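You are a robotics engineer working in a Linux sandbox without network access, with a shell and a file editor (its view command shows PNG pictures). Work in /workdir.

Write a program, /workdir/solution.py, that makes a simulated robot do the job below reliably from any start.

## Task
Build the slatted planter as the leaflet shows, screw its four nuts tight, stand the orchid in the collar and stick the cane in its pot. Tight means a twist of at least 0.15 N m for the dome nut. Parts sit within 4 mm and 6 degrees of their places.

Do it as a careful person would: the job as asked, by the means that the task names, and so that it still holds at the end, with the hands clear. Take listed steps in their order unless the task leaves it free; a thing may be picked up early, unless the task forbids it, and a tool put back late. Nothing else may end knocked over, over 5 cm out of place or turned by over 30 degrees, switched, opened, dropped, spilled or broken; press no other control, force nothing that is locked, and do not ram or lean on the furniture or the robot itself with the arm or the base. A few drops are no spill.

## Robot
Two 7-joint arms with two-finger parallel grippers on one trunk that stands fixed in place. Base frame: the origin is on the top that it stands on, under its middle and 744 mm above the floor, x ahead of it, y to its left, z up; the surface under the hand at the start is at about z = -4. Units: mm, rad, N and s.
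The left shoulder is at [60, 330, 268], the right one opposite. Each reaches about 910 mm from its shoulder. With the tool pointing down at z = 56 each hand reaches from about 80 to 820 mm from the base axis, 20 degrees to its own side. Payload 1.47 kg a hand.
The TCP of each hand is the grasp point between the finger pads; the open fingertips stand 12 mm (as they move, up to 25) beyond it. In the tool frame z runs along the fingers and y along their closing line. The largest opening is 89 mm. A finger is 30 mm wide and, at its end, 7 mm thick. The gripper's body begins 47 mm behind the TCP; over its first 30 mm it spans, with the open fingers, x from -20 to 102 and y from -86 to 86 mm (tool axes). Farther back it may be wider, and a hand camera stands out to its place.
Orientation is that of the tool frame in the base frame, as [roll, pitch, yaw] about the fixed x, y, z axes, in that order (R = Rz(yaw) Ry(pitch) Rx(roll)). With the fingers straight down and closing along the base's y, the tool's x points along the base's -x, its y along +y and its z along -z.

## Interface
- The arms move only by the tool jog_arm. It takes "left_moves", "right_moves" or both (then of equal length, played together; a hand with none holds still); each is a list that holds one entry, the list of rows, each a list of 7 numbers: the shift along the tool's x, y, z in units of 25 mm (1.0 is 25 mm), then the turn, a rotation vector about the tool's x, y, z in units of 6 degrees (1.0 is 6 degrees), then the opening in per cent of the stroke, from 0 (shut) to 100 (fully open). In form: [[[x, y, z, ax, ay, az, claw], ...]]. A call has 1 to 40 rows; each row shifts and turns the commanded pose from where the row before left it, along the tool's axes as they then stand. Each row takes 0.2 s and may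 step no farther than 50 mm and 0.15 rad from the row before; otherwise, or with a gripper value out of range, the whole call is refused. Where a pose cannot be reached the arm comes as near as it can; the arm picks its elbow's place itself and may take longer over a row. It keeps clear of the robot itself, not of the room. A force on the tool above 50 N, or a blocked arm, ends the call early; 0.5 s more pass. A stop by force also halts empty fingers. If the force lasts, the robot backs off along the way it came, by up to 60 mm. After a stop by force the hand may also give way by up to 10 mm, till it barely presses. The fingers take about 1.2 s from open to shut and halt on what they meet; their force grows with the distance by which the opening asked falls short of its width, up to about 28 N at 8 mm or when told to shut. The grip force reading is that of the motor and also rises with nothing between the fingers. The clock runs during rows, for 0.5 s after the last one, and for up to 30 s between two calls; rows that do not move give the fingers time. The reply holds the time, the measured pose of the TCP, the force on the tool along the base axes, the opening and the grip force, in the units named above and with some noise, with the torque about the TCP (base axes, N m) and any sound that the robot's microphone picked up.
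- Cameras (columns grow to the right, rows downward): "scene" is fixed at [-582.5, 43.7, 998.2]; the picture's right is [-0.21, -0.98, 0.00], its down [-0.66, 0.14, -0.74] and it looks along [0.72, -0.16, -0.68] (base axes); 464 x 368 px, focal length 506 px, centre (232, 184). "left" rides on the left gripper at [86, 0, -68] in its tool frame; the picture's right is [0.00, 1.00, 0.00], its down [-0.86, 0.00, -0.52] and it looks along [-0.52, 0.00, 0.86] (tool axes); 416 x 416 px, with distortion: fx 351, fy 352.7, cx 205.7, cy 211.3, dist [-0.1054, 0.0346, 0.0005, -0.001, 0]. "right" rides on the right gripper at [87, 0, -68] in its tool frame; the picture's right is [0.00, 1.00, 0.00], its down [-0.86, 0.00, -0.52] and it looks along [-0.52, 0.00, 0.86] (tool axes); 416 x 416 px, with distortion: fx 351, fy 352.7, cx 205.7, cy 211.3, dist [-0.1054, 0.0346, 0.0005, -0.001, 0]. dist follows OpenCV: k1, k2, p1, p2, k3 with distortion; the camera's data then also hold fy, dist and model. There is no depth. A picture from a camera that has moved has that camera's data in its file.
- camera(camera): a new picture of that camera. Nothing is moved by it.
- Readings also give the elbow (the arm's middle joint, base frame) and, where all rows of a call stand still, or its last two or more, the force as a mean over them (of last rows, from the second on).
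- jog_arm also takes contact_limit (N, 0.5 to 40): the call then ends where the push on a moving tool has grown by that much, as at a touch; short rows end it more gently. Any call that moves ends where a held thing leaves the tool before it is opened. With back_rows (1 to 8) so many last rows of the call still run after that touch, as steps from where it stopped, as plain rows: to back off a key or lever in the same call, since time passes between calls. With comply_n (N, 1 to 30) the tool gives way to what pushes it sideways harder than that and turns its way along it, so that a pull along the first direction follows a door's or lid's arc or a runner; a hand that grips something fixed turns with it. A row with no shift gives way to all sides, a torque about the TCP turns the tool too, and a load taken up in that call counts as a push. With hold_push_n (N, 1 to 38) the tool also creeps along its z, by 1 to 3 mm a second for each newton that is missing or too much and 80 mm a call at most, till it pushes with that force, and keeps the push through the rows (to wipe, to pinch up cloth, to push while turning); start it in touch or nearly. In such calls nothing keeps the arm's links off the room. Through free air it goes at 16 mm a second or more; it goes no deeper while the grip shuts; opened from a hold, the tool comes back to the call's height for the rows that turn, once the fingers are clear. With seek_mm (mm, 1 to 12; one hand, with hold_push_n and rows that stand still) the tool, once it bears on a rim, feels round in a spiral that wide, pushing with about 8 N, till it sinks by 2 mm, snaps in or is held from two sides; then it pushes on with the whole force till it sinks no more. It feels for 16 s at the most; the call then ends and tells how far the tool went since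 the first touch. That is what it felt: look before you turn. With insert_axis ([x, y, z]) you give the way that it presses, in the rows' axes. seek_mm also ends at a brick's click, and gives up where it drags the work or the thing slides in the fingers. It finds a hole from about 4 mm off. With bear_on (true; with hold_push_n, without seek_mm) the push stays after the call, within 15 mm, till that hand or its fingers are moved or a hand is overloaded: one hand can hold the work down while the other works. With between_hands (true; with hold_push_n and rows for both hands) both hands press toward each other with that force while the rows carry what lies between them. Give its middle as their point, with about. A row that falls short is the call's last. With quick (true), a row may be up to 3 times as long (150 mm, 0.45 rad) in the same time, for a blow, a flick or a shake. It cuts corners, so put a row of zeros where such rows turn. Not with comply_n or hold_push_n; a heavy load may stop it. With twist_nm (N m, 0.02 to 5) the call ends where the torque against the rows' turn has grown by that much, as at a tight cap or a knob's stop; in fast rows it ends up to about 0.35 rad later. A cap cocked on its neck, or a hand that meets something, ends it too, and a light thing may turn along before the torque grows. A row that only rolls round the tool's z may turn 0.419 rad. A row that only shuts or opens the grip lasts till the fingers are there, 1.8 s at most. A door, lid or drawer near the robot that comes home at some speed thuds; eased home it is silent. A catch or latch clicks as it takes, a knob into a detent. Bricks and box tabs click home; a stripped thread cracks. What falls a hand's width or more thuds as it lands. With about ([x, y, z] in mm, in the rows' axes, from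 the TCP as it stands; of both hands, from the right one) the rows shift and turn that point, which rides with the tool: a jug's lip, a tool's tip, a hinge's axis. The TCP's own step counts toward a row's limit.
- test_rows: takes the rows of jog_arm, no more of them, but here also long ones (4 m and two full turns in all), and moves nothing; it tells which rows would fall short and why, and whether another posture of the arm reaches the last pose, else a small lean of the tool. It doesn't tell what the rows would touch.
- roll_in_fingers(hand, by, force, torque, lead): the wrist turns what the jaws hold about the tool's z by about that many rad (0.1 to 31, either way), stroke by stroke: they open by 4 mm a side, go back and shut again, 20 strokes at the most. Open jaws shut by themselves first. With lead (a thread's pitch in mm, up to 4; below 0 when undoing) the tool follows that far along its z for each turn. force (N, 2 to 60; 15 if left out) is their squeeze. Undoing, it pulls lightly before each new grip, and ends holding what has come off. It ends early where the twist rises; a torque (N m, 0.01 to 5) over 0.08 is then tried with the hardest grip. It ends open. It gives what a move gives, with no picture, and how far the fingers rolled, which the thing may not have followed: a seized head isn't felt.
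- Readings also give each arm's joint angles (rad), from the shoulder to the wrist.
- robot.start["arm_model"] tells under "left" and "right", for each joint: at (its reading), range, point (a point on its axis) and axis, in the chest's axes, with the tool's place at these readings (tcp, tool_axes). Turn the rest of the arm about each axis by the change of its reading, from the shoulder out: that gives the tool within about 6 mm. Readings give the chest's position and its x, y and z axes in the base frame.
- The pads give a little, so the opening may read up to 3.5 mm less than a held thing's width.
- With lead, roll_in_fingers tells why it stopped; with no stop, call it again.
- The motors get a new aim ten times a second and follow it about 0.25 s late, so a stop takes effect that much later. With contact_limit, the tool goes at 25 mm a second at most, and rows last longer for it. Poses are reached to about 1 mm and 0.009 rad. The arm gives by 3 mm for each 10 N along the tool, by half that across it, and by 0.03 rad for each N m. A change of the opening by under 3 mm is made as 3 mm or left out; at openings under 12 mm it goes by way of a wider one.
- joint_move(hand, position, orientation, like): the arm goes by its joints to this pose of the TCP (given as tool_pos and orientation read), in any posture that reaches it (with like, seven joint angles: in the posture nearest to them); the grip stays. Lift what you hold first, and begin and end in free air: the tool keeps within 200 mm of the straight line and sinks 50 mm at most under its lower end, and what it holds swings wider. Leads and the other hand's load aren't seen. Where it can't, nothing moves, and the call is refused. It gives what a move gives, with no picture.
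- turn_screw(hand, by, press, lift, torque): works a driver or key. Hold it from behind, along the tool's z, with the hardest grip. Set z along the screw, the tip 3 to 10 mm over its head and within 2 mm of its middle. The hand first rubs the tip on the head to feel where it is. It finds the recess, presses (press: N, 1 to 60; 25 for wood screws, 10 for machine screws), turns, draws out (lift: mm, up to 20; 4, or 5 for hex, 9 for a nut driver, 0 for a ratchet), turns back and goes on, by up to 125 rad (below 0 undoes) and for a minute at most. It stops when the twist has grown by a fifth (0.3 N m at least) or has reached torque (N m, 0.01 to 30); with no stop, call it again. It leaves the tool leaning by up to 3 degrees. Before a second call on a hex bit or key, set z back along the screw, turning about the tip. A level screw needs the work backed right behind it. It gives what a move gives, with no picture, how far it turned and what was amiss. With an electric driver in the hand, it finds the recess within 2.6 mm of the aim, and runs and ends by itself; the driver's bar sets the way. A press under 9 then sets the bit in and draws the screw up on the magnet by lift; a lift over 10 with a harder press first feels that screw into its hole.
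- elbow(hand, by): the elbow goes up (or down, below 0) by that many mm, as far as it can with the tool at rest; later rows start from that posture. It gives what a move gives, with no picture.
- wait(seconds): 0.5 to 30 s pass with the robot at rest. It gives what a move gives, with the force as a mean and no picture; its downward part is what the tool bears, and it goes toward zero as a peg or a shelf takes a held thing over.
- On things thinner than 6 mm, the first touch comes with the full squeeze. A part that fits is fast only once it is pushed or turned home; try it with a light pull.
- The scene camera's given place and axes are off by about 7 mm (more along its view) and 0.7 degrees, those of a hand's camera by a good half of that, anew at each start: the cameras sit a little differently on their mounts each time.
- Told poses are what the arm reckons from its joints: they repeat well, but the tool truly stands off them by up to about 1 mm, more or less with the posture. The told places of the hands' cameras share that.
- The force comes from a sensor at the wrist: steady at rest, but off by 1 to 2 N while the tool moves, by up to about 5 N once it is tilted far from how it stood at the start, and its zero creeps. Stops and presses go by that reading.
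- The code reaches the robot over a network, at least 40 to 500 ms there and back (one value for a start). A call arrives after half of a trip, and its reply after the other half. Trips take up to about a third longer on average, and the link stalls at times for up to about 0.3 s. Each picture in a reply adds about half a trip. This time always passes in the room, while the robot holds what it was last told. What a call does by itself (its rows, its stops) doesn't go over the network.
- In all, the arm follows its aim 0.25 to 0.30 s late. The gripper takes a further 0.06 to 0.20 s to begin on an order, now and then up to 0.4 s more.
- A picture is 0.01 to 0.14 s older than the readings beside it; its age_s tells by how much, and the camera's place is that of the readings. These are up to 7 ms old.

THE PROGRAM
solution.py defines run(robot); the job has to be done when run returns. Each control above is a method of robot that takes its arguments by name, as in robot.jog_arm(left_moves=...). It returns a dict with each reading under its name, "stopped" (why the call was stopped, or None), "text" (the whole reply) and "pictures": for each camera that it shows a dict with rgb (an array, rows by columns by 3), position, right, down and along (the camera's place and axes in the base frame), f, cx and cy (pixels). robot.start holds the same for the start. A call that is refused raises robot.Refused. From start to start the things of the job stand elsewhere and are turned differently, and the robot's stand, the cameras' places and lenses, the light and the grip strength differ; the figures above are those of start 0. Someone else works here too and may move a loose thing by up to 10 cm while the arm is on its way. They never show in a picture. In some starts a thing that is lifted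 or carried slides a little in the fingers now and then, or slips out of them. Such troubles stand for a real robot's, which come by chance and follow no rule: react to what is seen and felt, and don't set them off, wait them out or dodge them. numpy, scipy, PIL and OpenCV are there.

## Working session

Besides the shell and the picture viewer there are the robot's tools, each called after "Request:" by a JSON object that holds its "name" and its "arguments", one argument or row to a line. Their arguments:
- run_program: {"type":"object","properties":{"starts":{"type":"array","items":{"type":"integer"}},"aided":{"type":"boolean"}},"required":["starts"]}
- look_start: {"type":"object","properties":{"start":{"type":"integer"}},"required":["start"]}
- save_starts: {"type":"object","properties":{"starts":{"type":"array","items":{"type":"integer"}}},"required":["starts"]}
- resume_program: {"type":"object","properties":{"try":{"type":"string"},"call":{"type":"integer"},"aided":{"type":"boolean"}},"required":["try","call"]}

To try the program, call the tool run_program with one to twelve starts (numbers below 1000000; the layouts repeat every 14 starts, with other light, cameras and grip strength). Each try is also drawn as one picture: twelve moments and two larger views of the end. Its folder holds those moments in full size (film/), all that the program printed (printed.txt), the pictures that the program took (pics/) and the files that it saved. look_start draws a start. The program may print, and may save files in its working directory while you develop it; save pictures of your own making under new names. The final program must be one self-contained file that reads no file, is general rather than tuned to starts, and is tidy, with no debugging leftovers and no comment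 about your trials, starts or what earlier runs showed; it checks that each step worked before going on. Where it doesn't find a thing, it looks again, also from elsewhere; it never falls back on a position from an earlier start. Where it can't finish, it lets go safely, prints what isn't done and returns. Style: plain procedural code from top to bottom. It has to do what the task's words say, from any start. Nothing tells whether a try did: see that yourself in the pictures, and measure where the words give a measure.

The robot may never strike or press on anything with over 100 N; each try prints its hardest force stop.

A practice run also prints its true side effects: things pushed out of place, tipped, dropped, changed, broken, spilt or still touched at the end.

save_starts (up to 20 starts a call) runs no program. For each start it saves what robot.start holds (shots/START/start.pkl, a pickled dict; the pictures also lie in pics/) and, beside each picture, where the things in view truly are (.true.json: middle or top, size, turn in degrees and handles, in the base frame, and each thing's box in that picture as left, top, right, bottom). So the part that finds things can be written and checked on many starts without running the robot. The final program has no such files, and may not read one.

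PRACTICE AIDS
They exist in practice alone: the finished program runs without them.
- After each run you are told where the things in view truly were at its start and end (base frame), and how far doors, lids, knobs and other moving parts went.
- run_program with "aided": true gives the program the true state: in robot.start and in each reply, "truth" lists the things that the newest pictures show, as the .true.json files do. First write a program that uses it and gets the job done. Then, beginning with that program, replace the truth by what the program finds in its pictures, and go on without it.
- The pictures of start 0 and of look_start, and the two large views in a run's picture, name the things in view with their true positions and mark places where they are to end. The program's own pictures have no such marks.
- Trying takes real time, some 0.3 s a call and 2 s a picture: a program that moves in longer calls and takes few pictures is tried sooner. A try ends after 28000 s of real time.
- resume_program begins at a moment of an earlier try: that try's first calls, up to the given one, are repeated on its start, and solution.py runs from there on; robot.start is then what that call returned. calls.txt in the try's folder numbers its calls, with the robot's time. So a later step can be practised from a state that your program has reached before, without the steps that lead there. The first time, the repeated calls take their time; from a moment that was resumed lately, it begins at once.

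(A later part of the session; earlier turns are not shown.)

```bash
cd /workdir; cat src/p6*.py
```

```text
# ---------------------------------------------------------------- taking and bringing things

def pinch(point, degrees, lean, width, spare=7, cost=0.0, fits=True):
    """A way to hold a thing: the middle of the fingertips at a point of it, the tool turned and leaning.

    Some only serve to move the thing on the table, not to fit it.
    """
    grasp = spin(Z, degrees) @ shift(*point) @ spin(Y, lean) @ DOWN @ shift(z=-fingertip(width))
    return SimpleNamespace(grasp=grasp, lean=lean, width=width, open=width + 2 * spare, cost=cost + abs(lean) / 25, fits=fits)


def low_pinch(offset, degrees, lean, width, **options):
    """A pinch whose lowest corner stays just over the table."""
    return pinch((offset, 0, 2.8 + 16 * np.sin(np.radians(abs(lean)))), degrees, lean, width, **options)


PINCHES = {
    "slat": [low_pinch(offset, degrees, lean, 18, cost=abs(offset - 9) / 20, fits=offset < 30)
             for offset in (9, 22, -8, 50) for degrees in (0, 180) for lean in (0, 15, 30, 45, -15)],
    "nut": [low_pinch(offset, degrees, lean, 22, fits=not lean)
            for offset, lean, step in ((0, 0, 30), (-11, 20, 30), (-10, 40, 30), (-8, 58, 15))
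            for degrees in range(0, 360, step)],
    "orchid": [pinch((x, 0, z), degrees, lean, 55, 6) for x, z, degrees, lean in (
        (5.8, 90, 180, -20), (6.4, 93.6, 180, -40), (-6.4, 93.6, 0, 45), (-3.5, 74, 75, 60), (-3.5, 74, -75, 60))]
    + [pinch((-4, 0, z), degrees, lean, 47, 8, fits=False) for degrees in range(0, 360, 10) for z, lean in ((40, 65), (57, 85))],
    "cane": [pinch((offset, 0, 116), degrees, lean, 13.6, 8, cost=0.5 * (offset > 0), fits=lean < 40)
             for degrees in range(0, 360, 30) for offset, lean in ((-7, 0), (-7, -20), (7, 0), (7, 30), (0, 60))],
}
# How far a held thing may be from where the fingers are thought to have it: as a rule, and after it has slid.
IN_HAND = {"slat": [(3, 1.2, 2, 0.3, 2, 0.7), (25, 1.2, 2, 0.3, 2, 0.7), (6, 1.2, 4, 0.3, 9, 0.7)],
           "nut": [(1, 1, 0.1, 0.1, 0.1, 0)],
           "orchid": [(2, 2, 1, 1, 1, 0), (6, 6, 3, 3, 3, 0)],
           "cane": [(3, 3, 1, 1.5, 1.5, 0), (9, 9, 3, 4.5, 4.5, 0)]}
BACK_OFF = 85
ASIDE = {hand: arm_thing(hand, SWUNG_OUT, np.empty((0, 4))) for hand in HANDS}


def crowding(balls, things):
    """The cost of coming near things; it is infinite where one would be touched."""
    gaps = np.array([gap(balls, [thing], 30.0) for thing in things])
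    return np.inf if gaps.min() < 1 else 1.5 * np.sum(ramp(gaps, 30, 0) ** 3)


def stance(hand, pose, width, rise, things):
    """The cost of working at a tool pose, and the postures for standing back from it and for standing over it."""
    if not any(thing["kind"] == "arm" for thing in things):
        things = [*things, ASIDE[OTHER[hand]]]
    cost, posture = best_posture(hand, pose, things)
    if cost < np.inf:
        fingers = hand_balls(width)
        cost += crowding(np.vstack([moved(pose @ shift(z=-back), fingers) for back in (0, 15, 35, 60, BACK_OFF)]), things)
        cost += 0 if arm_gap(hand, posture[None], fingers, [])[0] > 6 else np.inf
    if cost == np.inf:
        return np.inf, None, None
    back_cost, back = best_posture(hand, pose @ shift(z=-BACK_OFF), things, posture)
    over_cost, over = best_posture(hand, shift(z=rise) @ pose, things, posture)
    return cost + 0.2 * (back_cost + over_cost), back, over


def lift_for(thing):
    return 55 if thing["kind"] == "cane" else 45


def make_hold(thing, hand, way, **more):
    """A hand's hold on a thing. The grasp is the tool's pose in the thing's frame."""
    return SimpleNamespace(thing=thing, hand=hand, way=way, grasp=way.grasp, in_place=False, **more)


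def ways_to_take(job, things):
    """Each hand and pinch with which one of these things can be taken up, the cheapest first."""
    ways = []
    for thing, hand in product(things, HANDS):
        around = obstacles(job, None if thing["kind"] == "orchid" else thing)
        for way in PINCHES[thing["kind"]]:
            pose = thing["pose"] @ way.grasp
            cost, back, _ = stance(hand, pose, way.open, lift_for(thing), around)
            if cost < np.inf:
                failures = sum(each == hand and alike(pose, failed) for each, failed in job.failures)
                cost += way.cost + 0.2 * (hand in job.parked) + 1.5 * failures
                ways.append(make_hold(thing, hand, way, back=back, cost=cost))
    return sorted(ways, key=lambda hold: hold.cost)


def best_place(job, hold, places, rise, judged):
    """The cost of the easiest of these places for a held thing, that place, and the posture over it.

    The stances that have been judged are kept in a dict, as many pinches of a round thing lead to the same ones.
    """
    around, stances = obstacles(job, hold.thing), []
    for place in places:
        key = hold.hand, *np.round(place @ hold.grasp, 2).ravel()
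        if key not in judged:
            judged[key] = stance(hold.hand, place @ hold.grasp, hold.way.open, rise, around)
        stances.append(judged[key])
    best = np.argmin([cost for cost, _, _ in stances])
    return stances[best][0], places[best], stances[best][2]


def best_hold(job, holds, places, rise, toll=lambda hold: 0):
    """The cost and the hold that is best for both taking up and setting down at one of these places."""
    best, judged = (np.inf, None), {}
    for hold in holds:
        cost = hold.cost + toll(hold)
        if cost < best[0]:
            cost += best_place(job, hold, places, rise, judged)[0]
        if cost < best[0]:
            best = cost, hold
    return best


def free_spots(job, thing):
    """Poses on the table where a thing can stand with room around it, those in easy reach of both arms first."""
    around = screens(job, thing)
    spots = [shift(x, y, job.table) @ spin(Z, degrees) for x in range(200, 601, 40) for y in range(-400, 401, 40)
             for degrees in range(0, {"slat": 180, "orchid": 360}.get(thing["kind"], 1), 45)]
    room = gap(np.array([moved(spot, LOAD_BALLS[thing["kind"]]) for spot in spots]), around)
    awkward = [norm(spot[:2, 3] - (350, 0)) - 8 * space for spot, space in zip(spots, room)]
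    return [spots[index] for index in np.argsort(awkward) if room[index] > 20]


def held_thing(job):
    return dict(job.hold.thing, pose=tool_pose(job, job.hold.hand) @ inv(job.hold.grasp))


def measure_hold(job):
    """Measures how the held thing lies in the fingers. Returns the view."""
    hold, thing = job.hold, held_thing(job)
    view = look(job, hold.hand)
    trials = [(thing["pose"], spread) for spread in IN_HAND[thing["kind"]]]
    pose, share = best_fit(view, thing, trials, [job.frame])
    if share > 0.55:
        hold.grasp = inv(pose) @ tool_pose(job, hold.hand)
    elif thing["kind"] != "nut" or not holds_on(job):
        raise RuntimeError(f"the {thing['kind']} does not show in the fingers")
    return view


def close_on(job, hold, pose):
    """Brings the open fingers to a pose and shuts them. Tells whether they hold the thing; else they draw back."""
    hand, way = hold.hand, hold.way
    set_fingers(job, hand, way.open)
    must_glide(job, hand, pose @ shift(z=-BACK_OFF if hold.thing["kind"] == "orchid" else -30))
    if not glide(job, hand, pose, 3, contact_limit=5) and abs(set_fingers(job, hand, 0) - way.width) < 3.5:
        job.hold = hold
        return True
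    set_fingers(job, hand, way.open)
    must_glide(job, hand, pose @ shift(z=-BACK_OFF), 15)
    return False


def take(job, hold):
    """Looks closely at a thing, takes it and lifts it. Tells False if that has to be planned anew."""
    hand, thing = hold.hand, hold.thing
    planned = thing["pose"] @ hold.grasp
    job.failures.append((hand, planned))
    park(job, OTHER[hand])
    set_fingers(job, hand, max(hold.way.open, 60))
    if not travel(job, hand, hold.back):
        return False
    relocate(job, hand, thing)
    if not alike(thing["pose"] @ hold.grasp, planned):
        return False
    if not close_on(job, hold, thing["pose"] @ hold.grasp):
        relocate(job, hand, thing)
        return False
    hold.grasp = inv(thing["pose"]) @ tool_pose(job, hand)
    job.things = [other for other in job.things if other is not thing]
    must_glide(job, hand, shift(*lift_for(thing) * thing["pose"][:3, Z]) @ job.aim[hand], 8)
    measure_hold(job)
    return True


def holds_on(job):
    return opening(job, job.hold.hand) > 4


def let_go(job):
    """Opens the fingers and draws the hand back. Returns which hand it was."""
    hold, job.hold = job.hold, None
    set_fingers(job, hold.hand, hold.way.open)
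    must_glide(job, hold.hand, job.aim[hold.hand] @ shift(z=-BACK_OFF), 15)
    return hold.hand


def bear_down(job, depth):
    """Lowers the held thing straight down, by some depth at the most, till it rests on something."""
    hand = job.hold.hand
    end = shift(z=-depth) @ job.aim[hand]
    if depth > 10:
        glide(job, hand, shift(z=8) @ end, 4, contact_limit=4)
    glide(job, hand, end, 1.2, contact_limit=3)


def set_down(job, spots):
    """Stands the held thing at the easiest of these spots."""
    hold = job.hold
    cost, spot, over = best_place(job, hold, spots, 45, {})
    if cost == np.inf or not travel(job, hold.hand, over):
        raise RuntimeError(f"there is no room to set the {hold.thing['kind']} down")
    bear_down(job, 48)
    hold.thing["pose"] = spot
    job.things.append(hold.thing)
    let_go(job)


def move_aside(job, thing):
    """Moves a thing to a free spot, if a hand can take it. Tells whether one could."""
    for _ in range(3):
        spots = free_spots(job, thing)[:60:3]
        hold = best_hold(job, ways_to_take(job, [thing]), spots, 45)[1]
        if not hold:
            break
        if take(job, hold):
            set_down(job, spots)
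            return True
    return False


def on_frame(job, places):
    return [job.frame["pose"] @ place for place in places]


def fetch(job, kind, places, rise, pale=None, hand_costs=None):
    """Takes a thing of a kind in such a way that the hand can bring it to one of some places on the frame.

    Where no hand can do both, the thing is first set down somewhere from where one can.
    """
    def toll(hold):
        return (hand_costs or {}).get(hold.hand, 0) if hold.way.fits else np.inf

    for _ in range(8):
        wanted = [thing for thing in of_kind(job, kind) if thing.get("pale") == pale]
        holds = ways_to_take(job, wanted)
        if not holds:
            in_the_way = [other for other in job.things if other["kind"] in ("slat", "nut", "orchid")
                          and gap(moved(other["pose"], LOAD_BALLS[other["kind"]]), wanted) < 50]
            if any(move_aside(job, other) for other in in_the_way):
                continue
            raise RuntimeError(f"no {kind} is within reach")
        targets = on_frame(job, places)
        cost, hold = best_hold(job, holds, targets, rise, toll)
        halt = None
        if cost > 8:
            for spot in free_spots(job, holds[0].thing)[:45:3]:
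                first, first_hold = best_hold(job, holds, [spot], 45)
                if first + 3 < cost:
                    onward = ways_to_take(job, [dict(first_hold.thing, pose=spot)])
                    second = best_hold(job, onward, targets, rise, toll)[0]
                    if first + second + 1 < cost:
                        cost, hold, halt = first + second + 1, first_hold, spot
        if not hold:
            raise RuntimeError(f"no hand can bring a {kind} to its place")
        if take(job, hold):
            if halt is None:
                return
            set_down(job, [halt])
    raise RuntimeError(f"the {kind} could not be fetched")
```

```bash
cd /workdir; cat src/p7*.py
```

```text
# ---------------------------------------------------------------- the steps of the job

# How high over the way in a thing is lined up, how far it is felt in, by what steps it is tried aside, and how far over
# its place it may come to rest.
WAY_IN = {"slat": (28, 11, 0.35, 2.5), "nut": (28, 2.3, 0.6, 6.5), "orchid": (105, 5, 1, 2.5), "cane": (125, 6, 1, 3.5)}
LOOSE_NUT = 4.5  # how high over its seat a nut rests before it is turned
PITCH = 1.0
TIGHT = 0.25
# The room that a hand takes up while it turns a nut, and the ring through which its camera swings.
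TURNING_HAND = np.array([(0, 0, 0, 35), (0, 0, -55, 70), (0, 0, -115, 66), (0, 0, -175, 46), (92, 0, -84, 20)])
CAMERA_RING = np.array([(*apply(spin(Z, degrees), (92, 0, -84)), 22) for degrees in range(0, 360, 15)])


def line_up(job, place):
    """Measures the held thing and the frame in one picture. Returns the tool's pose with the thing at its place."""
    view = measure_hold(job)
    view.free = cv2.erode(unhidden(view, [held_thing(job)]), np.ones((5, 5)))
    if not locate(job, view, job.frame):
        relocate(job, job.hold.hand, job.frame)
    return job.frame["pose"] @ place @ job.hold.grasp


def bring(job, places, rise):
    """Takes the held thing over the easiest of some places. Returns that place and the tool's pose at it."""
    hold = job.hold
    for _ in range(4):
        planned = make_hold(hold.thing, hold.hand, hold.way) if alike(hold.grasp, hold.way.grasp) else hold
        cost, target, over = best_place(job, planned, on_frame(job, places), rise, {})
        if cost == np.inf or not travel(job, hold.hand, over):
            break
        place = inv(job.frame["pose"]) @ target
        seat = line_up(job, place)
        if alike(job.aim[hold.hand], shift(z=rise) @ seat):
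            return place, seat
    raise RuntimeError(f"the {hold.thing['kind']} cannot be brought to its place")


def height_over(job, seat):
    return tool_pose(job, job.hold.hand)[Z, 3] - seat[Z, 3]


def feel_in(job, seat, start, end, play):
    """Lowers the held thing from one height over its seat past another. Where it catches, it tries a little aside."""
    for attempt in range(7):
        aside = shift(*apply(spin(Z, 137.5 * attempt), (play * np.sqrt(attempt), 0, 0))) @ seat
        if not glide(job, job.hold.hand, shift(z=start) @ aside, 10):
            glide(job, job.hold.hand, shift(z=end - 2) @ aside, 1.2, contact_limit=3)
        if height_over(job, seat) < end or not holds_on(job):
            return holds_on(job)
        start = height_over(job, seat) + 3
    return False


def gauge(job, seat, mouth):
    """Corrects the height of a nut's seat by touching the rod's tip with the nut's underside, beside its hole."""
    hand, over = job.hold.hand, shift(z=mouth + 6) @ seat @ shift(y=6.5)
    if not glide(job, hand, over, 10):
        glide(job, hand, shift(z=-11) @ over, 1.2, contact_limit=2.5)
    seat = shift(z=height_over(job, seat) - mouth) @ seat
    glide(job, hand, shift(z=4) @ job.aim[hand])
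    return seat


def put_in(job, places, mouth):
    """Lowers the held thing into one of some places on the frame, whose way in begins at a height over them.

    A thing that slips out of the fingers on its way down may have fallen into its place, which has to be confirmed.
    """
    hold, kind = job.hold, job.hold.thing["kind"]
    rise, entry, play, rest = WAY_IN[kind]
    place, seat = bring(job, places, mouth + rise)
    if rise > 50:
        must_glide(job, hold.hand, shift(z=mouth + rise) @ seat, 10)
        glide(job, hold.hand, shift(z=mouth + 20) @ seat, 10)
    for attempt in range(3):
        if holds_on(job) and (attempt or kind == "cane"):
            seat = line_up(job, place)
        if holds_on(job) and kind == "nut":
            seat = gauge(job, seat, mouth)
        if holds_on(job) and feel_in(job, seat, mouth + 4, max(mouth - entry, 5), play):
            bear_down(job, height_over(job, seat) + 2)
            hold.in_place = -2.5 < height_over(job, seat) < rest
        if hold.in_place or not holds_on(job):
            job.built.append((kind, place))
            return seat
        must_glide(job, hold.hand, shift(z=mouth + 20 - height_over(job, seat)) @ job.aim[hold.hand], 5)
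    raise RuntimeError(f"the {kind} does not go into its place")


def confirm(job, hand, height=0.0):
    """Checks by eye that the last part sits in its place, or at some height over it."""
    kind, place = job.built.pop()
    expected = dict(job.frame, parts=[*job.built, (kind, place @ shift(z=height))])
    for view in views_round(job, hand, job.frame):
        pose, share = fit(view, expected, ON_TABLE["frame"], screens(job, job.frame))
        if share > 0.55:
            job.frame["pose"] = upright(pose)
            part = {"kind": kind, "pose": job.frame["pose"] @ place @ shift(z=height)}
            pose, share = fit(view, part, (1, 1, 1, 1, 1, 0.3), [job.frame])
            offset = step_between(part["pose"], pose)
            if share > 0.6 and norm(offset[:3]) < 3.5 and norm(offset[3:]) < 0.09:
                job.built.append((kind, place @ shift(*offset[:2] * (kind == "orchid"))))
                return
    raise RuntimeError(f"the {kind} does not show in its place")


def slat_place(layer, side):
    """The even layers are dark and lie across the deck's boards."""
    return spin(Z, 90 * (layer % 2 == 0)) @ shift(0, side * ROD_OFFSET, DECK_TOP + layer * SLAT_HEIGHT)


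def make_room(job):
    """Moves the parts away that the fingers could not get at beside the finished planter."""
    finished = dict(job.frame, parts=[("slat", slat_place(layer, side)) for layer in range(5) for side in (-1, 1)])
    for thing in of_kind(job, "slat") + of_kind(job, "nut"):
        if gap(moved(thing["pose"], LOAD_BALLS[thing["kind"]]), [finished]) < 55:
            later = SimpleNamespace(**{**vars(job), "things": [*job.things, finished]})
            if not any(hold.cost < 6 for hold in ways_to_take(later, [thing])):
                move_aside(job, thing)


def lay_slat(job, layer, side):
    """Threads a slat over two rods."""
    if layer < 3 and side < 0:
        make_room(job)
    places = [slat_place(layer, side) @ spin(Z, degrees) for degrees in (0, 180)]
    mouth = ROD_TIP - places[0][Z, 3]
    fetch(job, "slat", places, mouth + WAY_IN["slat"][0], pale=layer % 2 == 1)
    put_in(job, places, mouth)
    confirm(job, let_go(job))


def best_press(job, hand, rod, other_joints):
    """The cost, the tool's pose and the posture to start from, for pressing on the top slat across from a rod."""
    options, around = [], [*obstacles(job), arm_thing(OTHER[hand], other_joints, TURNING_HAND)]
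    ring = arm_thing(OTHER[hand], other_joints, CAMERA_RING)
    for along, degrees, lean, roll in product((0, -rod[Y] / 2), range(-120, 121, 30), (25, 45, 65), (0, 90, 270)):
        spot = np.array([-rod[X], along, STACK_TOP + 6])
        pose = job.frame["pose"] @ shift(*spot) @ spin(Z, heading(spot[:2] - rod) + degrees) @ spin(Y, lean) @ DOWN
        pose = pose @ shift(7 if roll else 15) @ spin(Z, roll) @ shift(z=-fingertip(0))
        cost, back, over = stance(hand, pose, 0, 0, around)
        if cost < np.inf:
            room = arm_gap(hand, over[None], hand_balls(0), [ring])[0]
            cost += 2.5 * ramp(room, 14, 2) + ramp(room, 2, -30)
            options.append((cost + 0.5 * pose[:2, Z] @ (0, -MIRROR[hand]), pose, back))
    options.sort(key=lambda option: option[0])
    near = [thing for thing in around if thing["kind"] != "wall"]
    for cost, pose, back in options[:6]:
        if plan_route(hand, back, SWUNG_OUT, hand_balls(0), near, 20):
            return cost, pose, back
    return np.inf, None, None


def hold_frame(job, hand, rod):
    """Presses the frame down with shut fingers, so that it does not turn with the nut."""
    cost, pose, back = best_press(job, hand, rod, joints(job, OTHER[hand]))
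    set_fingers(job, hand, 0)
    if cost == np.inf or not travel(job, hand, back):
        raise RuntimeError("the frame cannot be held")
    must_glide(job, hand, pose, 10)
    free = job.reading[hand + "_ft_force"][Z]
    glide(job, hand, shift(z=-12) @ pose, 1.2, contact_limit=3)
    jog(job, hand, np.zeros(6), 6, hold_push_n=12, bear_on=True, insert_axis=(-pose[Z, :3]).tolist())
    if job.reading[hand + "_ft_force"][Z] - free < 6:
        raise RuntimeError("the fingers do not bear on the frame")


def free_turn(job, hand, way):
    """How many degrees the wrist can turn ahead (way 1) or back (way -1), in steps of one flat of a nut."""
    way *= MIRROR[hand]
    many = joints(job, hand) + np.outer(way * np.radians(np.arange(30, 330, 30)), np.eye(7)[6])
    room = arm_gap(hand, many, hand_balls(36), [*screens(job, job.frame), other_arm(job, hand)])
    return 30 * np.cumprod((way * many[:, 6] < 2.75) & (room > 2)).sum()


def twist(job, hand, degrees, pace, advance=0.0, **options):
    """Turns the tool about its axis by so many degrees a row, while it advances. Tells whether a torque stopped it."""
    step = np.r_[0, 0, advance, 0, 0, np.radians(degrees)]
    return "torque" in (jog(job, hand, step, int(abs(degrees) / pace) + 1, **options) or "")


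def screw_down(job, seat):
    """Turns the held nut down its rod, stroke by stroke, till it withstands a firm twist from a fresh grip."""
    hand, width = job.hold.hand, job.hold.way.open
    snug, turned = False, 0
    while turned < 12 * 360:
        ahead = free_turn(job, hand, 1)
        turned += max(ahead, 50)
        if snug and twist(job, hand, min(ahead, 60), 1.5, twist_nm=TIGHT):
            return
        advance = min(PITCH * ahead / 360, height_over(job, seat) + 1)
        snug = not snug and twist(job, hand, ahead, 20, advance, twist_nm=0.1)
        set_fingers(job, hand, width)
        twist(job, hand, -min(free_turn(job, hand, -1), 60 if snug else 360), 23)
        if set_fingers(job, hand, 0) < 15:
            break
    raise RuntimeError("the nut does not get tight")


def plan_turning(job, hand, rod, places):
    """The cost of turning a nut with one hand while the other holds the frame, and the nut's best place for it."""
    way, options, tried = PINCHES["nut"][0], [(np.inf, places[0])], []
    stances = [stance(hand, target @ way.grasp, way.open, 0, obstacles(job)) for target in on_frame(job, places)]
    for (cost, _, posture), place in sorted(zip(stances, places), key=lambda option: option[0][0]):
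        if cost < np.inf and all(abs(posture - other)[:6].max() > 0.3 for other in tried):
            tried.append(posture)
            options.append((cost + best_press(job, OTHER[hand], rod, posture)[0], place))
    return min(options, key=lambda option: option[0])


def grip_nut(job, hand, place):
    """Takes hold of a nut that already sits on its rod."""
    hold = make_hold({"kind": "nut"}, hand, PINCHES["nut"][0])
    cost, _, over = best_place(job, hold, on_frame(job, [place]), 50, {})
    park(job, OTHER[hand])
    set_fingers(job, hand, 60)
    if cost == np.inf or not travel(job, hand, over):
        raise RuntimeError("the nut is out of reach")
    relocate(job, hand, job.frame)
    job.built[-1], hold.in_place = ("nut", place), True
    if not close_on(job, hold, job.frame["pose"] @ place @ shift(z=LOOSE_NUT / 2) @ hold.grasp):
        confirm(job, hand, LOOSE_NUT / 2)
        raise RuntimeError("the fingers did not close on the nut")


def fit_nut(job, rod):
    """Sets a nut on a rod and screws it tight, while the other hand holds the frame."""
    places = [shift(*rod, STACK_TOP) @ spin(Z, degrees) for degrees in range(0, 360, 30)]
    mouth, costs, best = ROD_TIP - STACK_TOP, {}, {}
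    for hand in HANDS:
        costs[hand], best[hand] = plan_turning(job, hand, rod, places)
    if not any(apart(place, places[0]) < 1 for place in fitted(job, "nut")):
        fetch(job, "nut", places, mouth + WAY_IN["nut"][0], hand_costs=costs)
        put_in(job, [best[job.hold.hand] @ PINCHES["nut"][0].grasp @ inv(job.hold.way.grasp)], mouth)
        if not holds_on(job):
            confirm(job, let_go(job), LOOSE_NUT)
    if not job.hold:
        hand = min(HANDS, key=costs.get)
        grip_nut(job, hand, best[hand])
    helper = OTHER[job.hold.hand]
    hold_frame(job, helper, rod)
    screw_down(job, job.frame["pose"] @ job.built[-1][1] @ job.hold.grasp)
    hand = let_go(job)
    must_glide(job, helper, shift(z=10) @ job.aim[helper], 4)
    must_glide(job, helper, job.aim[helper] @ shift(z=-BACK_OFF), 15)
    confirm(job, hand)


def stand_orchid(job):
    """Stands the pot in the collar."""
    places = [shift(z=DECK_TOP) @ spin(Z, degrees) for degrees in (0, 180)]
    fetch(job, "orchid", places, 115)
    put_in(job, places, COLLAR_TOP - DECK_TOP)
    confirm(job, let_go(job))


def stick_cane(job):
    """Sticks the cane into the hole in the middle of the pot."""
    places = [job.built[-1][1] @ shift(z=SOIL_TOP - HOLE_DEPTH) @ spin(Z, degrees) for degrees in range(0, 360, 30)]
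    fetch(job, "cane", places, HOLE_DEPTH + 125)
    put_in(job, places, HOLE_DEPTH)
    confirm(job, let_go(job))


# ---------------------------------------------------------------- the whole job

def empty_hands(job):
    """Puts down what a hand still carries and draws both hands back from the work."""
    if job.hold and holds_on(job) and not job.hold.in_place:
        hand, thing = job.hold.hand, job.hold.thing
        for _ in range(6):
            if gap(moved(held_thing(job)["pose"], LOAD_BALLS[thing["kind"]]), obstacles(job)) < 12:
                must_glide(job, hand, shift(z=20) @ job.aim[hand], 5)
        set_down(job, [upright(thing["pose"])] + ([] if thing["kind"] == "cane" else free_spots(job, thing)[:60:3]))
    job.hold = None
    for hand in HANDS:
        if gap(moved(tool_pose(job, hand), carried_balls(job, hand)), obstacles(job)) < 12:
            if opening(job, hand) > 5:
                set_fingers(job, hand, opening(job, hand) + 12 * (job.claw[hand] == 0))
            must_glide(job, hand, shift(z=6) @ job.aim[hand], 3)
            must_glide(job, hand, job.aim[hand] @ shift(z=-BACK_OFF), 8)


def recover(job):
    """After a mishap: frees the hands and finds the parts anew."""
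    busy = min(HANDS, key=lambda hand: job.aim[hand][Z, 3])
    place = job.aim[busy][:2, 3]
    empty_hands(job)
    take_stock(job, place)


def begin(robot):
    job = SimpleNamespace(robot=robot, reading=robot.start, table=-4.0, table_colour={}, things=[], built=[],
                          frame=None, hold=None, parked=set(), failures=[],
                          mount={hand: np.zeros(6) for hand in HANDS}, claw=dict.fromkeys(HANDS, 100))
    job.aim = {hand: tool_pose(job, hand) for hand in HANDS}
    return job


def list_steps():
    steps = [("finding the parts", survey, ())]
    steps += [(f"a slat of layer {layer + 1}", lay_slat, (layer, side)) for layer in range(5) for side in (-1, 1)]
    steps += [("a nut", fit_nut, (rod,)) for rod in RODS]
    return steps + [("the orchid", stand_orchid, ()), ("the cane", stick_cane, ())]


def attempt(job, name, step, arguments):
    """Tries a step a few times. Tells whether it worked."""
    for count in range(4):
        try:
            if count and name != "finding the parts":
                recover(job)
            step(job, *arguments)
            return True
        except (RuntimeError, job.robot.Refused) as trouble:
            print(f"Trouble with {name}: {trouble}")
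    return False


def run(robot):
    job = begin(robot)
    steps = list_steps()
    while steps and attempt(job, *steps[0]):
        steps.pop(0)
    try:
        empty_hands(job)
        for hand in HANDS:
            park(job, hand)
    except (RuntimeError, robot.Refused) as trouble:
        print(f"Trouble with clearing the hands: {trouble}")
    print("Not done: " + ", ".join(name for name, _, _ in steps) if steps else "The planter is finished.")
```

```bash
cd /workdir; cat src/p2*.py src/p3*.py
```

```text
# ---------------------------------------------------------------- pictures

def make_view(picture, hand, mount, robot_balls):
    """A picture prepared for measuring. The mount corrects the told place of the camera."""
    smooth = cv2.GaussianBlur(picture["rgb"].astype(np.float32), (0, 0), 0.7) + 4
    red, green, blue = np.moveaxis(np.log(smooth), -1, 0)
    r, g, b = np.moveaxis(smooth, -1, 0) / np.sqrt(4 * cv2.GaussianBlur(smooth.mean(2), (0, 0), 12))
    axes = Rotation.from_matrix(np.column_stack([picture["right"], picture["down"], picture["along"]]))
    view = SimpleNamespace(hand=hand, lens=picture, mount=mount, told=make_pose(picture["position"], axes.as_matrix()),
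                           colour=np.dstack([green, red - green, green - blue]),
                           contrast=np.dstack([(r + g + b) / 3, 2 * (r - g), g - b]),
                           free=np.ones(green.shape, np.uint8))
    balls = moved(inv(camera_pose(view)), robot_balls)
    balls = balls[(balls[:, Z] > balls[:, 3] + 5) & (norm(balls[:, :2], axis=1) < balls[:, Z] + balls[:, 3])]
    angles = np.arange(0, 2 * np.pi, 0.5)
    circle = np.column_stack([np.cos(angles), np.sin(angles), 0 * angles])
    for ball in balls:
        blank(view.free, to_pixels(view, ball[:3] + circle * (1.15 * ball[3] + 1.5)))
    return view


def camera_pose(view):
    return view.told @ step_pose(view.mount)


def to_pixels(view, points):
    """Where points, given in the camera's frame, show in the picture."""
    lens = view.lens
    k1, k2, p1, p2, _ = lens["dist"]
    depth = np.maximum(points[..., Z], 1)
    x, y = points[..., X] / depth, points[..., Y] / depth
    r2 = np.minimum(x * x + y * y, 2)
    gain = 1 + k1 * r2 + k2 * r2 * r2
    u = x * gain + 2 * p1 * x * y * (r2 < 2) + p2 * (r2 + 2 * x * x) * (r2 < 2)
    v = y * gain + 2 * p2 * x * y * (r2 < 2) + p1 * (r2 + 2 * y * y) * (r2 < 2)
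    return np.stack([u * lens["f"] + lens["cx"], v * lens["fy"] + lens["cy"]], -1)


def project(view, points):
    return to_pixels(view, apply(inv(camera_pose(view)), points))


def sample(image, pixels, how=cv2.INTER_LINEAR):
    """The image's values at a two-dimensional array of pixels; zero outside the image."""
    return cv2.remap(image, np.clip(pixels, -9, 9999).astype(np.float32), None, how)


def blank(mask, pixels):
    cv2.fillConvexPoly(mask, cv2.convexHull(np.round(np.clip(pixels, -1e4, 1e4)).astype(np.int32)), 0)


def shows(view, thing):
    """Whether the middle of a thing lies in the free part of a picture."""
    return sample(view.free, project(view, apply(thing["pose"], [[BOUNDS[thing["kind"]][0]]]))).all()


def unhidden(view, things):
    """The mask of the pixels that show neither the robot nor one of these things."""
    mask = view.free.copy()
    for thing in members(things):
        for points in apply(inv(camera_pose(view)) @ thing["pose"], corners(SOLIDS[thing["kind"]])):
            if points[:, Z].min() > 10:
                blank(mask, to_pixels(view, points))
    return mask


# ---------------------------------------------------------------- finding things by colour and shape

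def likeness(stuff, colour):
    """How much an image looks like a stuff, from 0 to 1. Its colours are differences from the table's."""
    light, red, yellow = np.moveaxis(colour, -1, 0)
    table = ramp(abs(red), 0.1, 0.05) * ramp(abs(yellow), 0.18, 0.11) * ramp(light, -1.1, -0.8)
    wood = ramp(red + 0.4 * yellow, 0.12, 0.24)
    pale = wood * ramp(light - red, -0.85, -0.55)
    if stuff == "print":
        return ramp(cv2.blur(abs(light - cv2.blur(light, (7, 7))), (21, 21)), 0.012, 0.035) * (1 - table)
    if stuff == "edge":
        blurred = cv2.GaussianBlur(colour * np.float32((0.5, 1, 1)), (0, 0), 1.5)
        return ramp(norm(cv2.morphologyEx(blurred, cv2.MORPH_GRADIENT, np.ones((5, 5))), axis=2), 0.03, 0.15)
    return {"table": table, "wood": wood, "pale": pale, "dark": wood - pale,
            "paper": (1 - table) * (1 - wood) * ramp(light, -0.9, -0.4),
            "brass": ramp(yellow + 0.3 * red, 0.12, 0.26) * ramp(yellow - 0.6 * red, -0.05, 0.05) * ramp(red, 0, 0.08),
            "leaf": ramp(red + 0.2 * light, -0.04, -0.16)}[stuff]


def tint(job, view):
    """A view's colours as differences from the table's, whatever the exposure."""
    colour = view.colour - job.table_colour[view.hand]
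    table = (likeness("table", colour) > 0.5) & (view.free > 0)
    return colour - np.float32((np.median(colour[table, 0]) if table.mean() > 0.05 else 0, 0, 0))


def level_map(job, views, masks, stuff, grid, height):
    """How well a stuff at this height over a grid of table points would agree with the views."""
    points = np.dstack([grid, np.broadcast_to(job.table + height, grid.shape[:2])])
    total, weights = np.full(grid.shape[:2], 0.003), np.full(grid.shape[:2], 0.01)
    for view, mask in zip(views, masks):
        local = apply(inv(camera_pose(view)), points).astype(np.float32)
        layers = np.dstack([likeness(stuff, tint(job, view)) * mask, mask])
        seen = sample(layers.astype(np.float32), to_pixels(view, local))
        weight = 500**2 / (local**2).sum(-1)
        total += weight * seen[..., 0]
        weights += weight * seen[..., 1]
    return (total / weights).astype(np.float32)


def make_grid(centre, reach, cell):
    steps = np.arange(-int(reach / cell), int(reach / cell) + 1) * cell
    return np.dstack(np.meshgrid(centre[X] + steps, centre[Y] + steps, indexing="ij"))


def cue(stuff, weight, height, half_x, half_y, corner=0, middles=((0, 0),), border=None):
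    """A stuff that should show in level patches of a thing, or in a border at some distance around them."""
    patch = np.array([block(*middle, -999, 999, half_x, half_y, corner) for middle in middles], float)
    return SimpleNamespace(stuff=stuff, weight=weight, height=height, patch=patch, border=border or (-999, 0))


# For each kind: the headings to try, in degrees, and the cues.
LOOKS = {
    "leaflet": (range(0, 360, 3), [
        cue("table", 0.6, 0, 10, 210, middles=[(-14, 0)]), cue("paper", 0.6, 8, 8, 210, middles=[(10, 0)]),
        cue("table", 0.4, 0, 20, 10, middles=[(10, -224), (10, 224)]),
        *(cue("print", 0.25, z, 6, 190, middles=[(z / 2, 0)]) for z in (45, 115, 185))]),
    "holder": (range(0, 90, 6), [
        cue("wood", 0.5, 2, 30, 30), cue("pale", 0.5, 33, 22, 22), cue("table", 0.7, 0, 30, 30, border=(5, 13))]),
    "orchid": (range(0, 180, 10), [
        cue("dark", 0.2, 5, 22, 22, 22), cue("dark", 0.2, 50, 24, 24, 24), cue("dark", 0.3, 92, 27, 27, 27),
        cue("leaf", 0.4, 114, 12, 8, middles=[(-43, 0), (43, 0)]), cue("table", 0.2, 0, 27, 27, 27, border=(20, 60))]),
    "slat": (range(0, 180, 3), [
        cue("wood", 0.5, 2, 74, 9), cue("wood", 0.5, 13, 74, 9), cue("table", 0.8, 0, 74, 9, border=(6, 13))]),
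    "nut": ([0], [
        cue("brass", 0.5, 3, 11, 11, 11), cue("brass", 0.5, 10, 11, 11, 11),
        cue("table", 0.8, 0, 11, 11, 11, border=(6, 13))]),
}


def fitted(job, kind):
    """The places on the frame that things of a kind have been fitted to."""
    return [place for each, place in job.built if each == kind]


def frame_looks(layers):
    """The headings to try and the cues for the frame with so many layers of slats on it."""
    tops = [cue("pale", 0.45 if layers else 0.9, DECK_TOP, 74, 9, middles=[(0, y) for y in range(-56, 57, 28)])]
    for layer in range(layers):
        height = DECK_TOP + (layer + 1) * SLAT_HEIGHT
        tops.append(cue("pale", 0.45, height, 74, 9, middles=[(0, -56), (0, 56)]) if layer % 2 else
                    cue("dark", 0.45, height, 9, 74, middles=[(-56, 0), (56, 0)]))
    return range(0, 180, 3), [cue("wood", 0.3, 7, 9, 74, middles=[(-56, 0), (56, 0)]),
                              cue("table", 0.25 if layers else 0.6, 15, 74, 70, border=(9, 20)), *tops[-2:]]


def sightings(job, views, kind, centre, reach, cell, known):
    """Places around a centre where the views show an upright thing of a kind, the likeliest first."""
    headings, cues = frame_looks(len(fitted(job, "slat")) // 2) if kind == "frame" else LOOKS[kind]
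    extent = max(norm(corners(c.patch)[..., :2], axis=-1).max() + c.border[1] for c in cues) + cell
    grid, kernel = make_grid(centre, reach + extent, cell), make_grid((0, 0), extent, cell)
    masks = [unhidden(view, known) for view in views]
    maps = [level_map(job, views, masks, c.stuff, grid, c.height) for c in cues]
    best, turned = np.zeros((2,) + grid.shape[:2])
    for degrees in headings:
        score = 1.0
        for c, agreement in zip(cues, maps):
            distance = distance_to(c.patch, kernel @ spin(Z, degrees)[:2, :3])
            share = ramp(np.minimum(distance - c.border[0], c.border[1] - distance), -cell / 2, cell / 2)
            score -= c.weight * (1 - cv2.filter2D(agreement, -1, share / share.sum()))
        turned[score > best] = degrees
        best = np.maximum(best, score)
    peaks = (best > 0.35) & (best >= cv2.dilate(best, np.ones((5, 5)))) & (norm(grid - centre[:2], axis=2) < reach)
    found = []
    for i, j in sorted(np.argwhere(peaks), key=lambda peak: -best[tuple(peak)]):
        pose = shift(*grid[i, j], job.table) @ spin(Z, turned[i, j])
        if gap(moved(pose, np.array([[0, 0, 12, 6.0]])), found + known) > 0:
            found.append({"kind": kind, "pose": pose, "score": best[i, j]})
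    return found


def find_wall(job, views, leaflet):
    """The wall rises from the strongest straight edge behind the leaflet."""
    grid = make_grid((0, 0), 900, 4)
    places = apply(leaflet["pose"], np.dstack([grid, 0 * grid[..., 0]]))[..., :2]
    edges = level_map(job, views, [unhidden(view, [leaflet]) for view in views], "edge", places, 0)
    line = np.linspace((0, -750, 0), (0, 750, 0), 300)[None]
    lines = [spin(Z, degrees) @ shift(depth) for degrees in np.arange(-25, 25.1, 0.5) for depth in range(170, 420, 4)]
    foot = max(lines, key=lambda pose: sample(edges, (apply(pose, line)[..., 1::-1] + 900) / 4).mean())
    return {"kind": "wall", "pose": leaflet["pose"] @ foot}


def turn_orchid(job, views, orchid, known, leeway):
    """Turns the orchid, by some degrees at the most, to where its leaves agree best with the views.

    Where it may be the wrong way round, its flowers count as well.
    """
    masks = [unhidden(view, known) for view in views]
    poses = [orchid["pose"] @ spin(Z, degrees) for degrees in range(-leeway, leeway, 2)]
    marks = {"leaf": [(x, y * half, z) for x, z, half in np.vstack(LEAVES) if half > 5 for y in (-0.8, 0, 0.8)]}
    if leeway > 90:
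        marks["paper"] = [(x + dx, y, z + dz) for x, y, z in FLOWERS for dx in (-7, 0, 7) for dz in (-7, 0, 7)]
    score = 0
    for stuff, points in marks.items():
        points = np.array([apply(pose, points) for pose in poses])
        score += level_map(job, views, masks, stuff, points[..., :2], points[..., Z] - job.table).mean(1)
    orchid["pose"] = poses[np.argmax(sum(np.roll(score, step) for step in (-1, 0, 1)))]


# ---------------------------------------------------------------- measuring things by their edges

# Round parts (x, y, lower z and radius, upper z and radius) and the rims of holes (x, y, z, radius).
DRUMS = {
    "frame": [(x, y, DECK_TOP, 2.8, ROD_TIP, 2.8) for x, y in RODS] + [(0, 0, DECK_TOP, 27.5, COLLAR_TOP, 27.5)],
    "nut": [(0, 0, 0, 11.2, 10, 11.2)],
    "orchid": [(0, 0, 0, 22, 78, 25), (0, 0, 82, 27.5, 98, 27.5)],
    "cane": [(0, 0, 0, 3.1, 115, 3.1), (0, 0, 116, 6.8, 130, 6.8)],
}
DOME_MIDDLE, DOME_RADII = np.array([0, 0, 10.0]), np.array([10.5, 10.5, 8.0])
RIMS = {
    "slat": [(x, 0, SLAT_HEIGHT, 3.75) for x in (-ROD_OFFSET, ROD_OFFSET)],
    "orchid": [(0, 0, 98, 24.2)],
}


def outline(kind, eye):
    """Short pieces (start, end) of the edges that a thing shows to an eye, in the thing's frame."""
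    def pieces(points):
        return np.stack([points[:-1], points[1:]], 1)

    def line(start, end):
        return pieces(np.linspace(start, end, int(norm(end - start) / 6) + 3))

    def circle(x, y, z, radius, angles):
        return (x, y, z) + radius * np.column_stack([np.cos(angles), np.sin(angles), 0 * angles])

    edges = [pieces(circle(*rim, np.linspace(0, 2 * np.pi, 25))) for rim in RIMS.get(kind, [])]
    for solid, k in product(SOLIDS[kind] if kind != "orchid" else [], (X, Y, Z)):
        middle, half = solid[:3], solid[3:6]
        for signs in product((-1, 1), repeat=2):
            side = np.insert(signs, k, 0)
            if not solid[6] and np.sum(side * (eye - middle) > half) == 1:
                along = np.eye(3)[k] * (half - 1)
                edges.append(line(middle + side * half - along, middle + side * half + along))
    for x, y, low, low_radius, high, high_radius in DRUMS.get(kind, []):
        radius_at_eye = low_radius + (high_radius - low_radius) * (eye[Z] - low) / (high - low)
        facing = np.arctan2(eye[Y] - y, eye[X] - x)
        seen = np.arccos(min(1, radius_at_eye / np.hypot(eye[X] - x, eye[Y] - y)))
        for z, radius, end_seen in ((low, low_radius, eye[Z] < low), (high, high_radius, eye[Z] > high)):
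            angles = np.linspace(seen, 2 * np.pi * end_seen - seen, int(5 * np.sqrt(radius)))
            edges += [pieces(circle(x, y, z, radius, facing + angles))] if end_seen or seen > 0.3 else []
        sides = facing + np.array([-seen, seen] if seen > 0.3 else [])
        edges += map(line, circle(x, y, low, low_radius, sides), circle(x, y, high, high_radius, sides))
    if kind == "nut":
        toward = (eye - DOME_MIDDLE) / DOME_RADII
        axes = spin(Z, heading(toward))[:3, :3] @ turn(Y, np.arccos(toward[Z] / norm(toward)))
        rim = circle(0, 0, 1 / norm(toward), 1, np.linspace(0, 2 * np.pi, 60)) @ axes.T
        edges.append(pieces(DOME_MIDDLE + DOME_RADII * rim[rim[:, Z] > 0.1]))
    return np.vstack([np.empty((0, 2, 3)), *edges])


def visible_outline(view, thing, others):
    """The pieces of the outline of a thing and its parts that neither these nor the other things hide."""
    eye = camera_pose(view)[:3, 3]
    edges = np.vstack([apply(part["pose"], outline(part["kind"], apply(inv(part["pose"]), eye)))
                       for part in members([thing])])
    points = edges.mean(1)[:, None]
    rays = points + (eye - points) / norm(eye - points, axis=2, keepdims=True) * np.arange(1, 12, 0.3)[:, None] ** 2
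    balls = np.dstack([rays, 0 * rays[..., 0]])
    return apply(inv(thing["pose"]), edges[(gap(balls, [thing], 0.0) > -0.4) & (gap(balls, others, 1.1) > 1)])


def edge_pixels(view, local_edges):
    """Middles and normals in the picture of edge pieces that are given in the camera's frame."""
    ends = to_pixels(view, local_edges)
    along = ends[..., 1, :] - ends[..., 0, :]
    return ends.mean(-2), along[..., ::-1] * (1, -1) / (norm(along, axis=-1, keepdims=True) + 1e-9)


def match_edges(view, thing, others, span):
    """For each piece of a thing's outline, the strongest edge in the picture within some pixels of it."""
    edges = visible_outline(view, thing, others)
    pixels, normals = edge_pixels(view, apply(inv(camera_pose(view)) @ thing["pose"], edges))
    offsets = np.arange(-span - 1, span + 1.01, 0.25)
    across = pixels[:, None] + offsets[:, None] * normals[:, None]
    profile = sum(sample(view.contrast, across + aside * normals[:, None, ::-1] * (1, -1), cv2.INTER_CUBIC)
                  for aside in (-1.2, 0, 1.2)) / 3
    slope = norm(profile[:, 4:] - profile[:, :-4], axis=2)
    before, here, after, offsets = slope[:, :-2], slope[:, 1:-1], slope[:, 2:], offsets[3:-3]
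    strength = here * (here >= np.maximum(before, after)) * np.exp(-((offsets / span) ** 2))
    exact = offsets + np.clip((before - after) / (before - 2 * here + after - 1e-9), -1, 1) / 8
    offset = np.take_along_axis(exact, strength.argmax(1)[:, None], 1)
    keep = sample(view.free, across, cv2.INTER_NEAREST).all(1)
    return SimpleNamespace(view=view, points=edges.mean(1)[keep], pixels=(pixels + offset * normals)[keep],
                           normals=normals[keep], weights=ramp(strength.max(1), 0.05, 0.4)[keep])


def misfit(match, pose, mount_step=np.zeros(6)):
    camera = match.view.told @ step_pose(match.view.mount + mount_step)
    return ((to_pixels(match.view, apply(inv(camera) @ pose, match.points)) - match.pixels) * match.normals).sum(1)


def adjust(matches, pose, spread, tolerance, step=np.zeros(12)):
    """The steps of a thing's pose and of the camera's mount, twelve numbers, that best explain matched edges."""
    def errors(trial):
        return np.concatenate([m.weights * misfit(m, pose @ step_pose(trial[:6]), trial[6:]) for m in matches])

    for _ in range(4):
        error = errors(step)
        slopes = np.column_stack([(errors(step + nudge * 1e-3) - error) * 1e3 for nudge in np.diag(spread)])
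        weighted = slopes.T / (1 + (error / tolerance) ** 2)
        step = step - spread * np.linalg.solve(weighted @ slopes + np.eye(12), weighted @ error + step / spread)
    return step


def fit(view, thing, spread, others=()):
    """The pose at which a thing's outline lies on the picture's edges, and the share of it that then does.

    The spread tells how far the thing may be from its pose: along its axes in mm and about them in degrees.
    """
    spread = np.r_[spread[:3], np.radians(spread[3:]), np.zeros(6)] + 1e-6
    edges = visible_outline(view, thing, others)
    if len(edges) < 12:
        return thing["pose"], 0.0
    steps = np.random.default_rng(0).normal(size=(3000, 12)) * spread * np.linspace(0, 1.4, 3000)[:, None] ** 0.5
    axes = Rotation.from_rotvec(steps[:, 3:6]).as_matrix()
    trials = np.einsum("nij,ekj->neki", axes, edges[::len(edges) // 150 + 1]) + steps[:, None, None, :3]
    pixels, normals = edge_pixels(view, apply(inv(camera_pose(view)) @ thing["pose"], trials))
    down, right = np.gradient(cv2.GaussianBlur(view.contrast, (0, 0), 2), axis=(0, 1))
    slope = norm(sample(right, pixels) * normals[..., :1] + sample(down, pixels) * normals[..., 1:], axis=2)
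    step = steps[np.argmax((sample(view.free, pixels) * slope / (slope + 0.25)).sum(1))]
    for span in (6, 4, 2.5, 2):
        match = match_edges(view, dict(thing, pose=thing["pose"] @ step_pose(step[:6])), others, span)
        step = adjust([match], thing["pose"], spread, span / 4, step)
    pose = thing["pose"] @ step_pose(step[:6])
    return pose, np.sum(match.weights * (abs(misfit(match, pose)) < 1.2)) / max(len(match.weights), len(edges) / 3)
```

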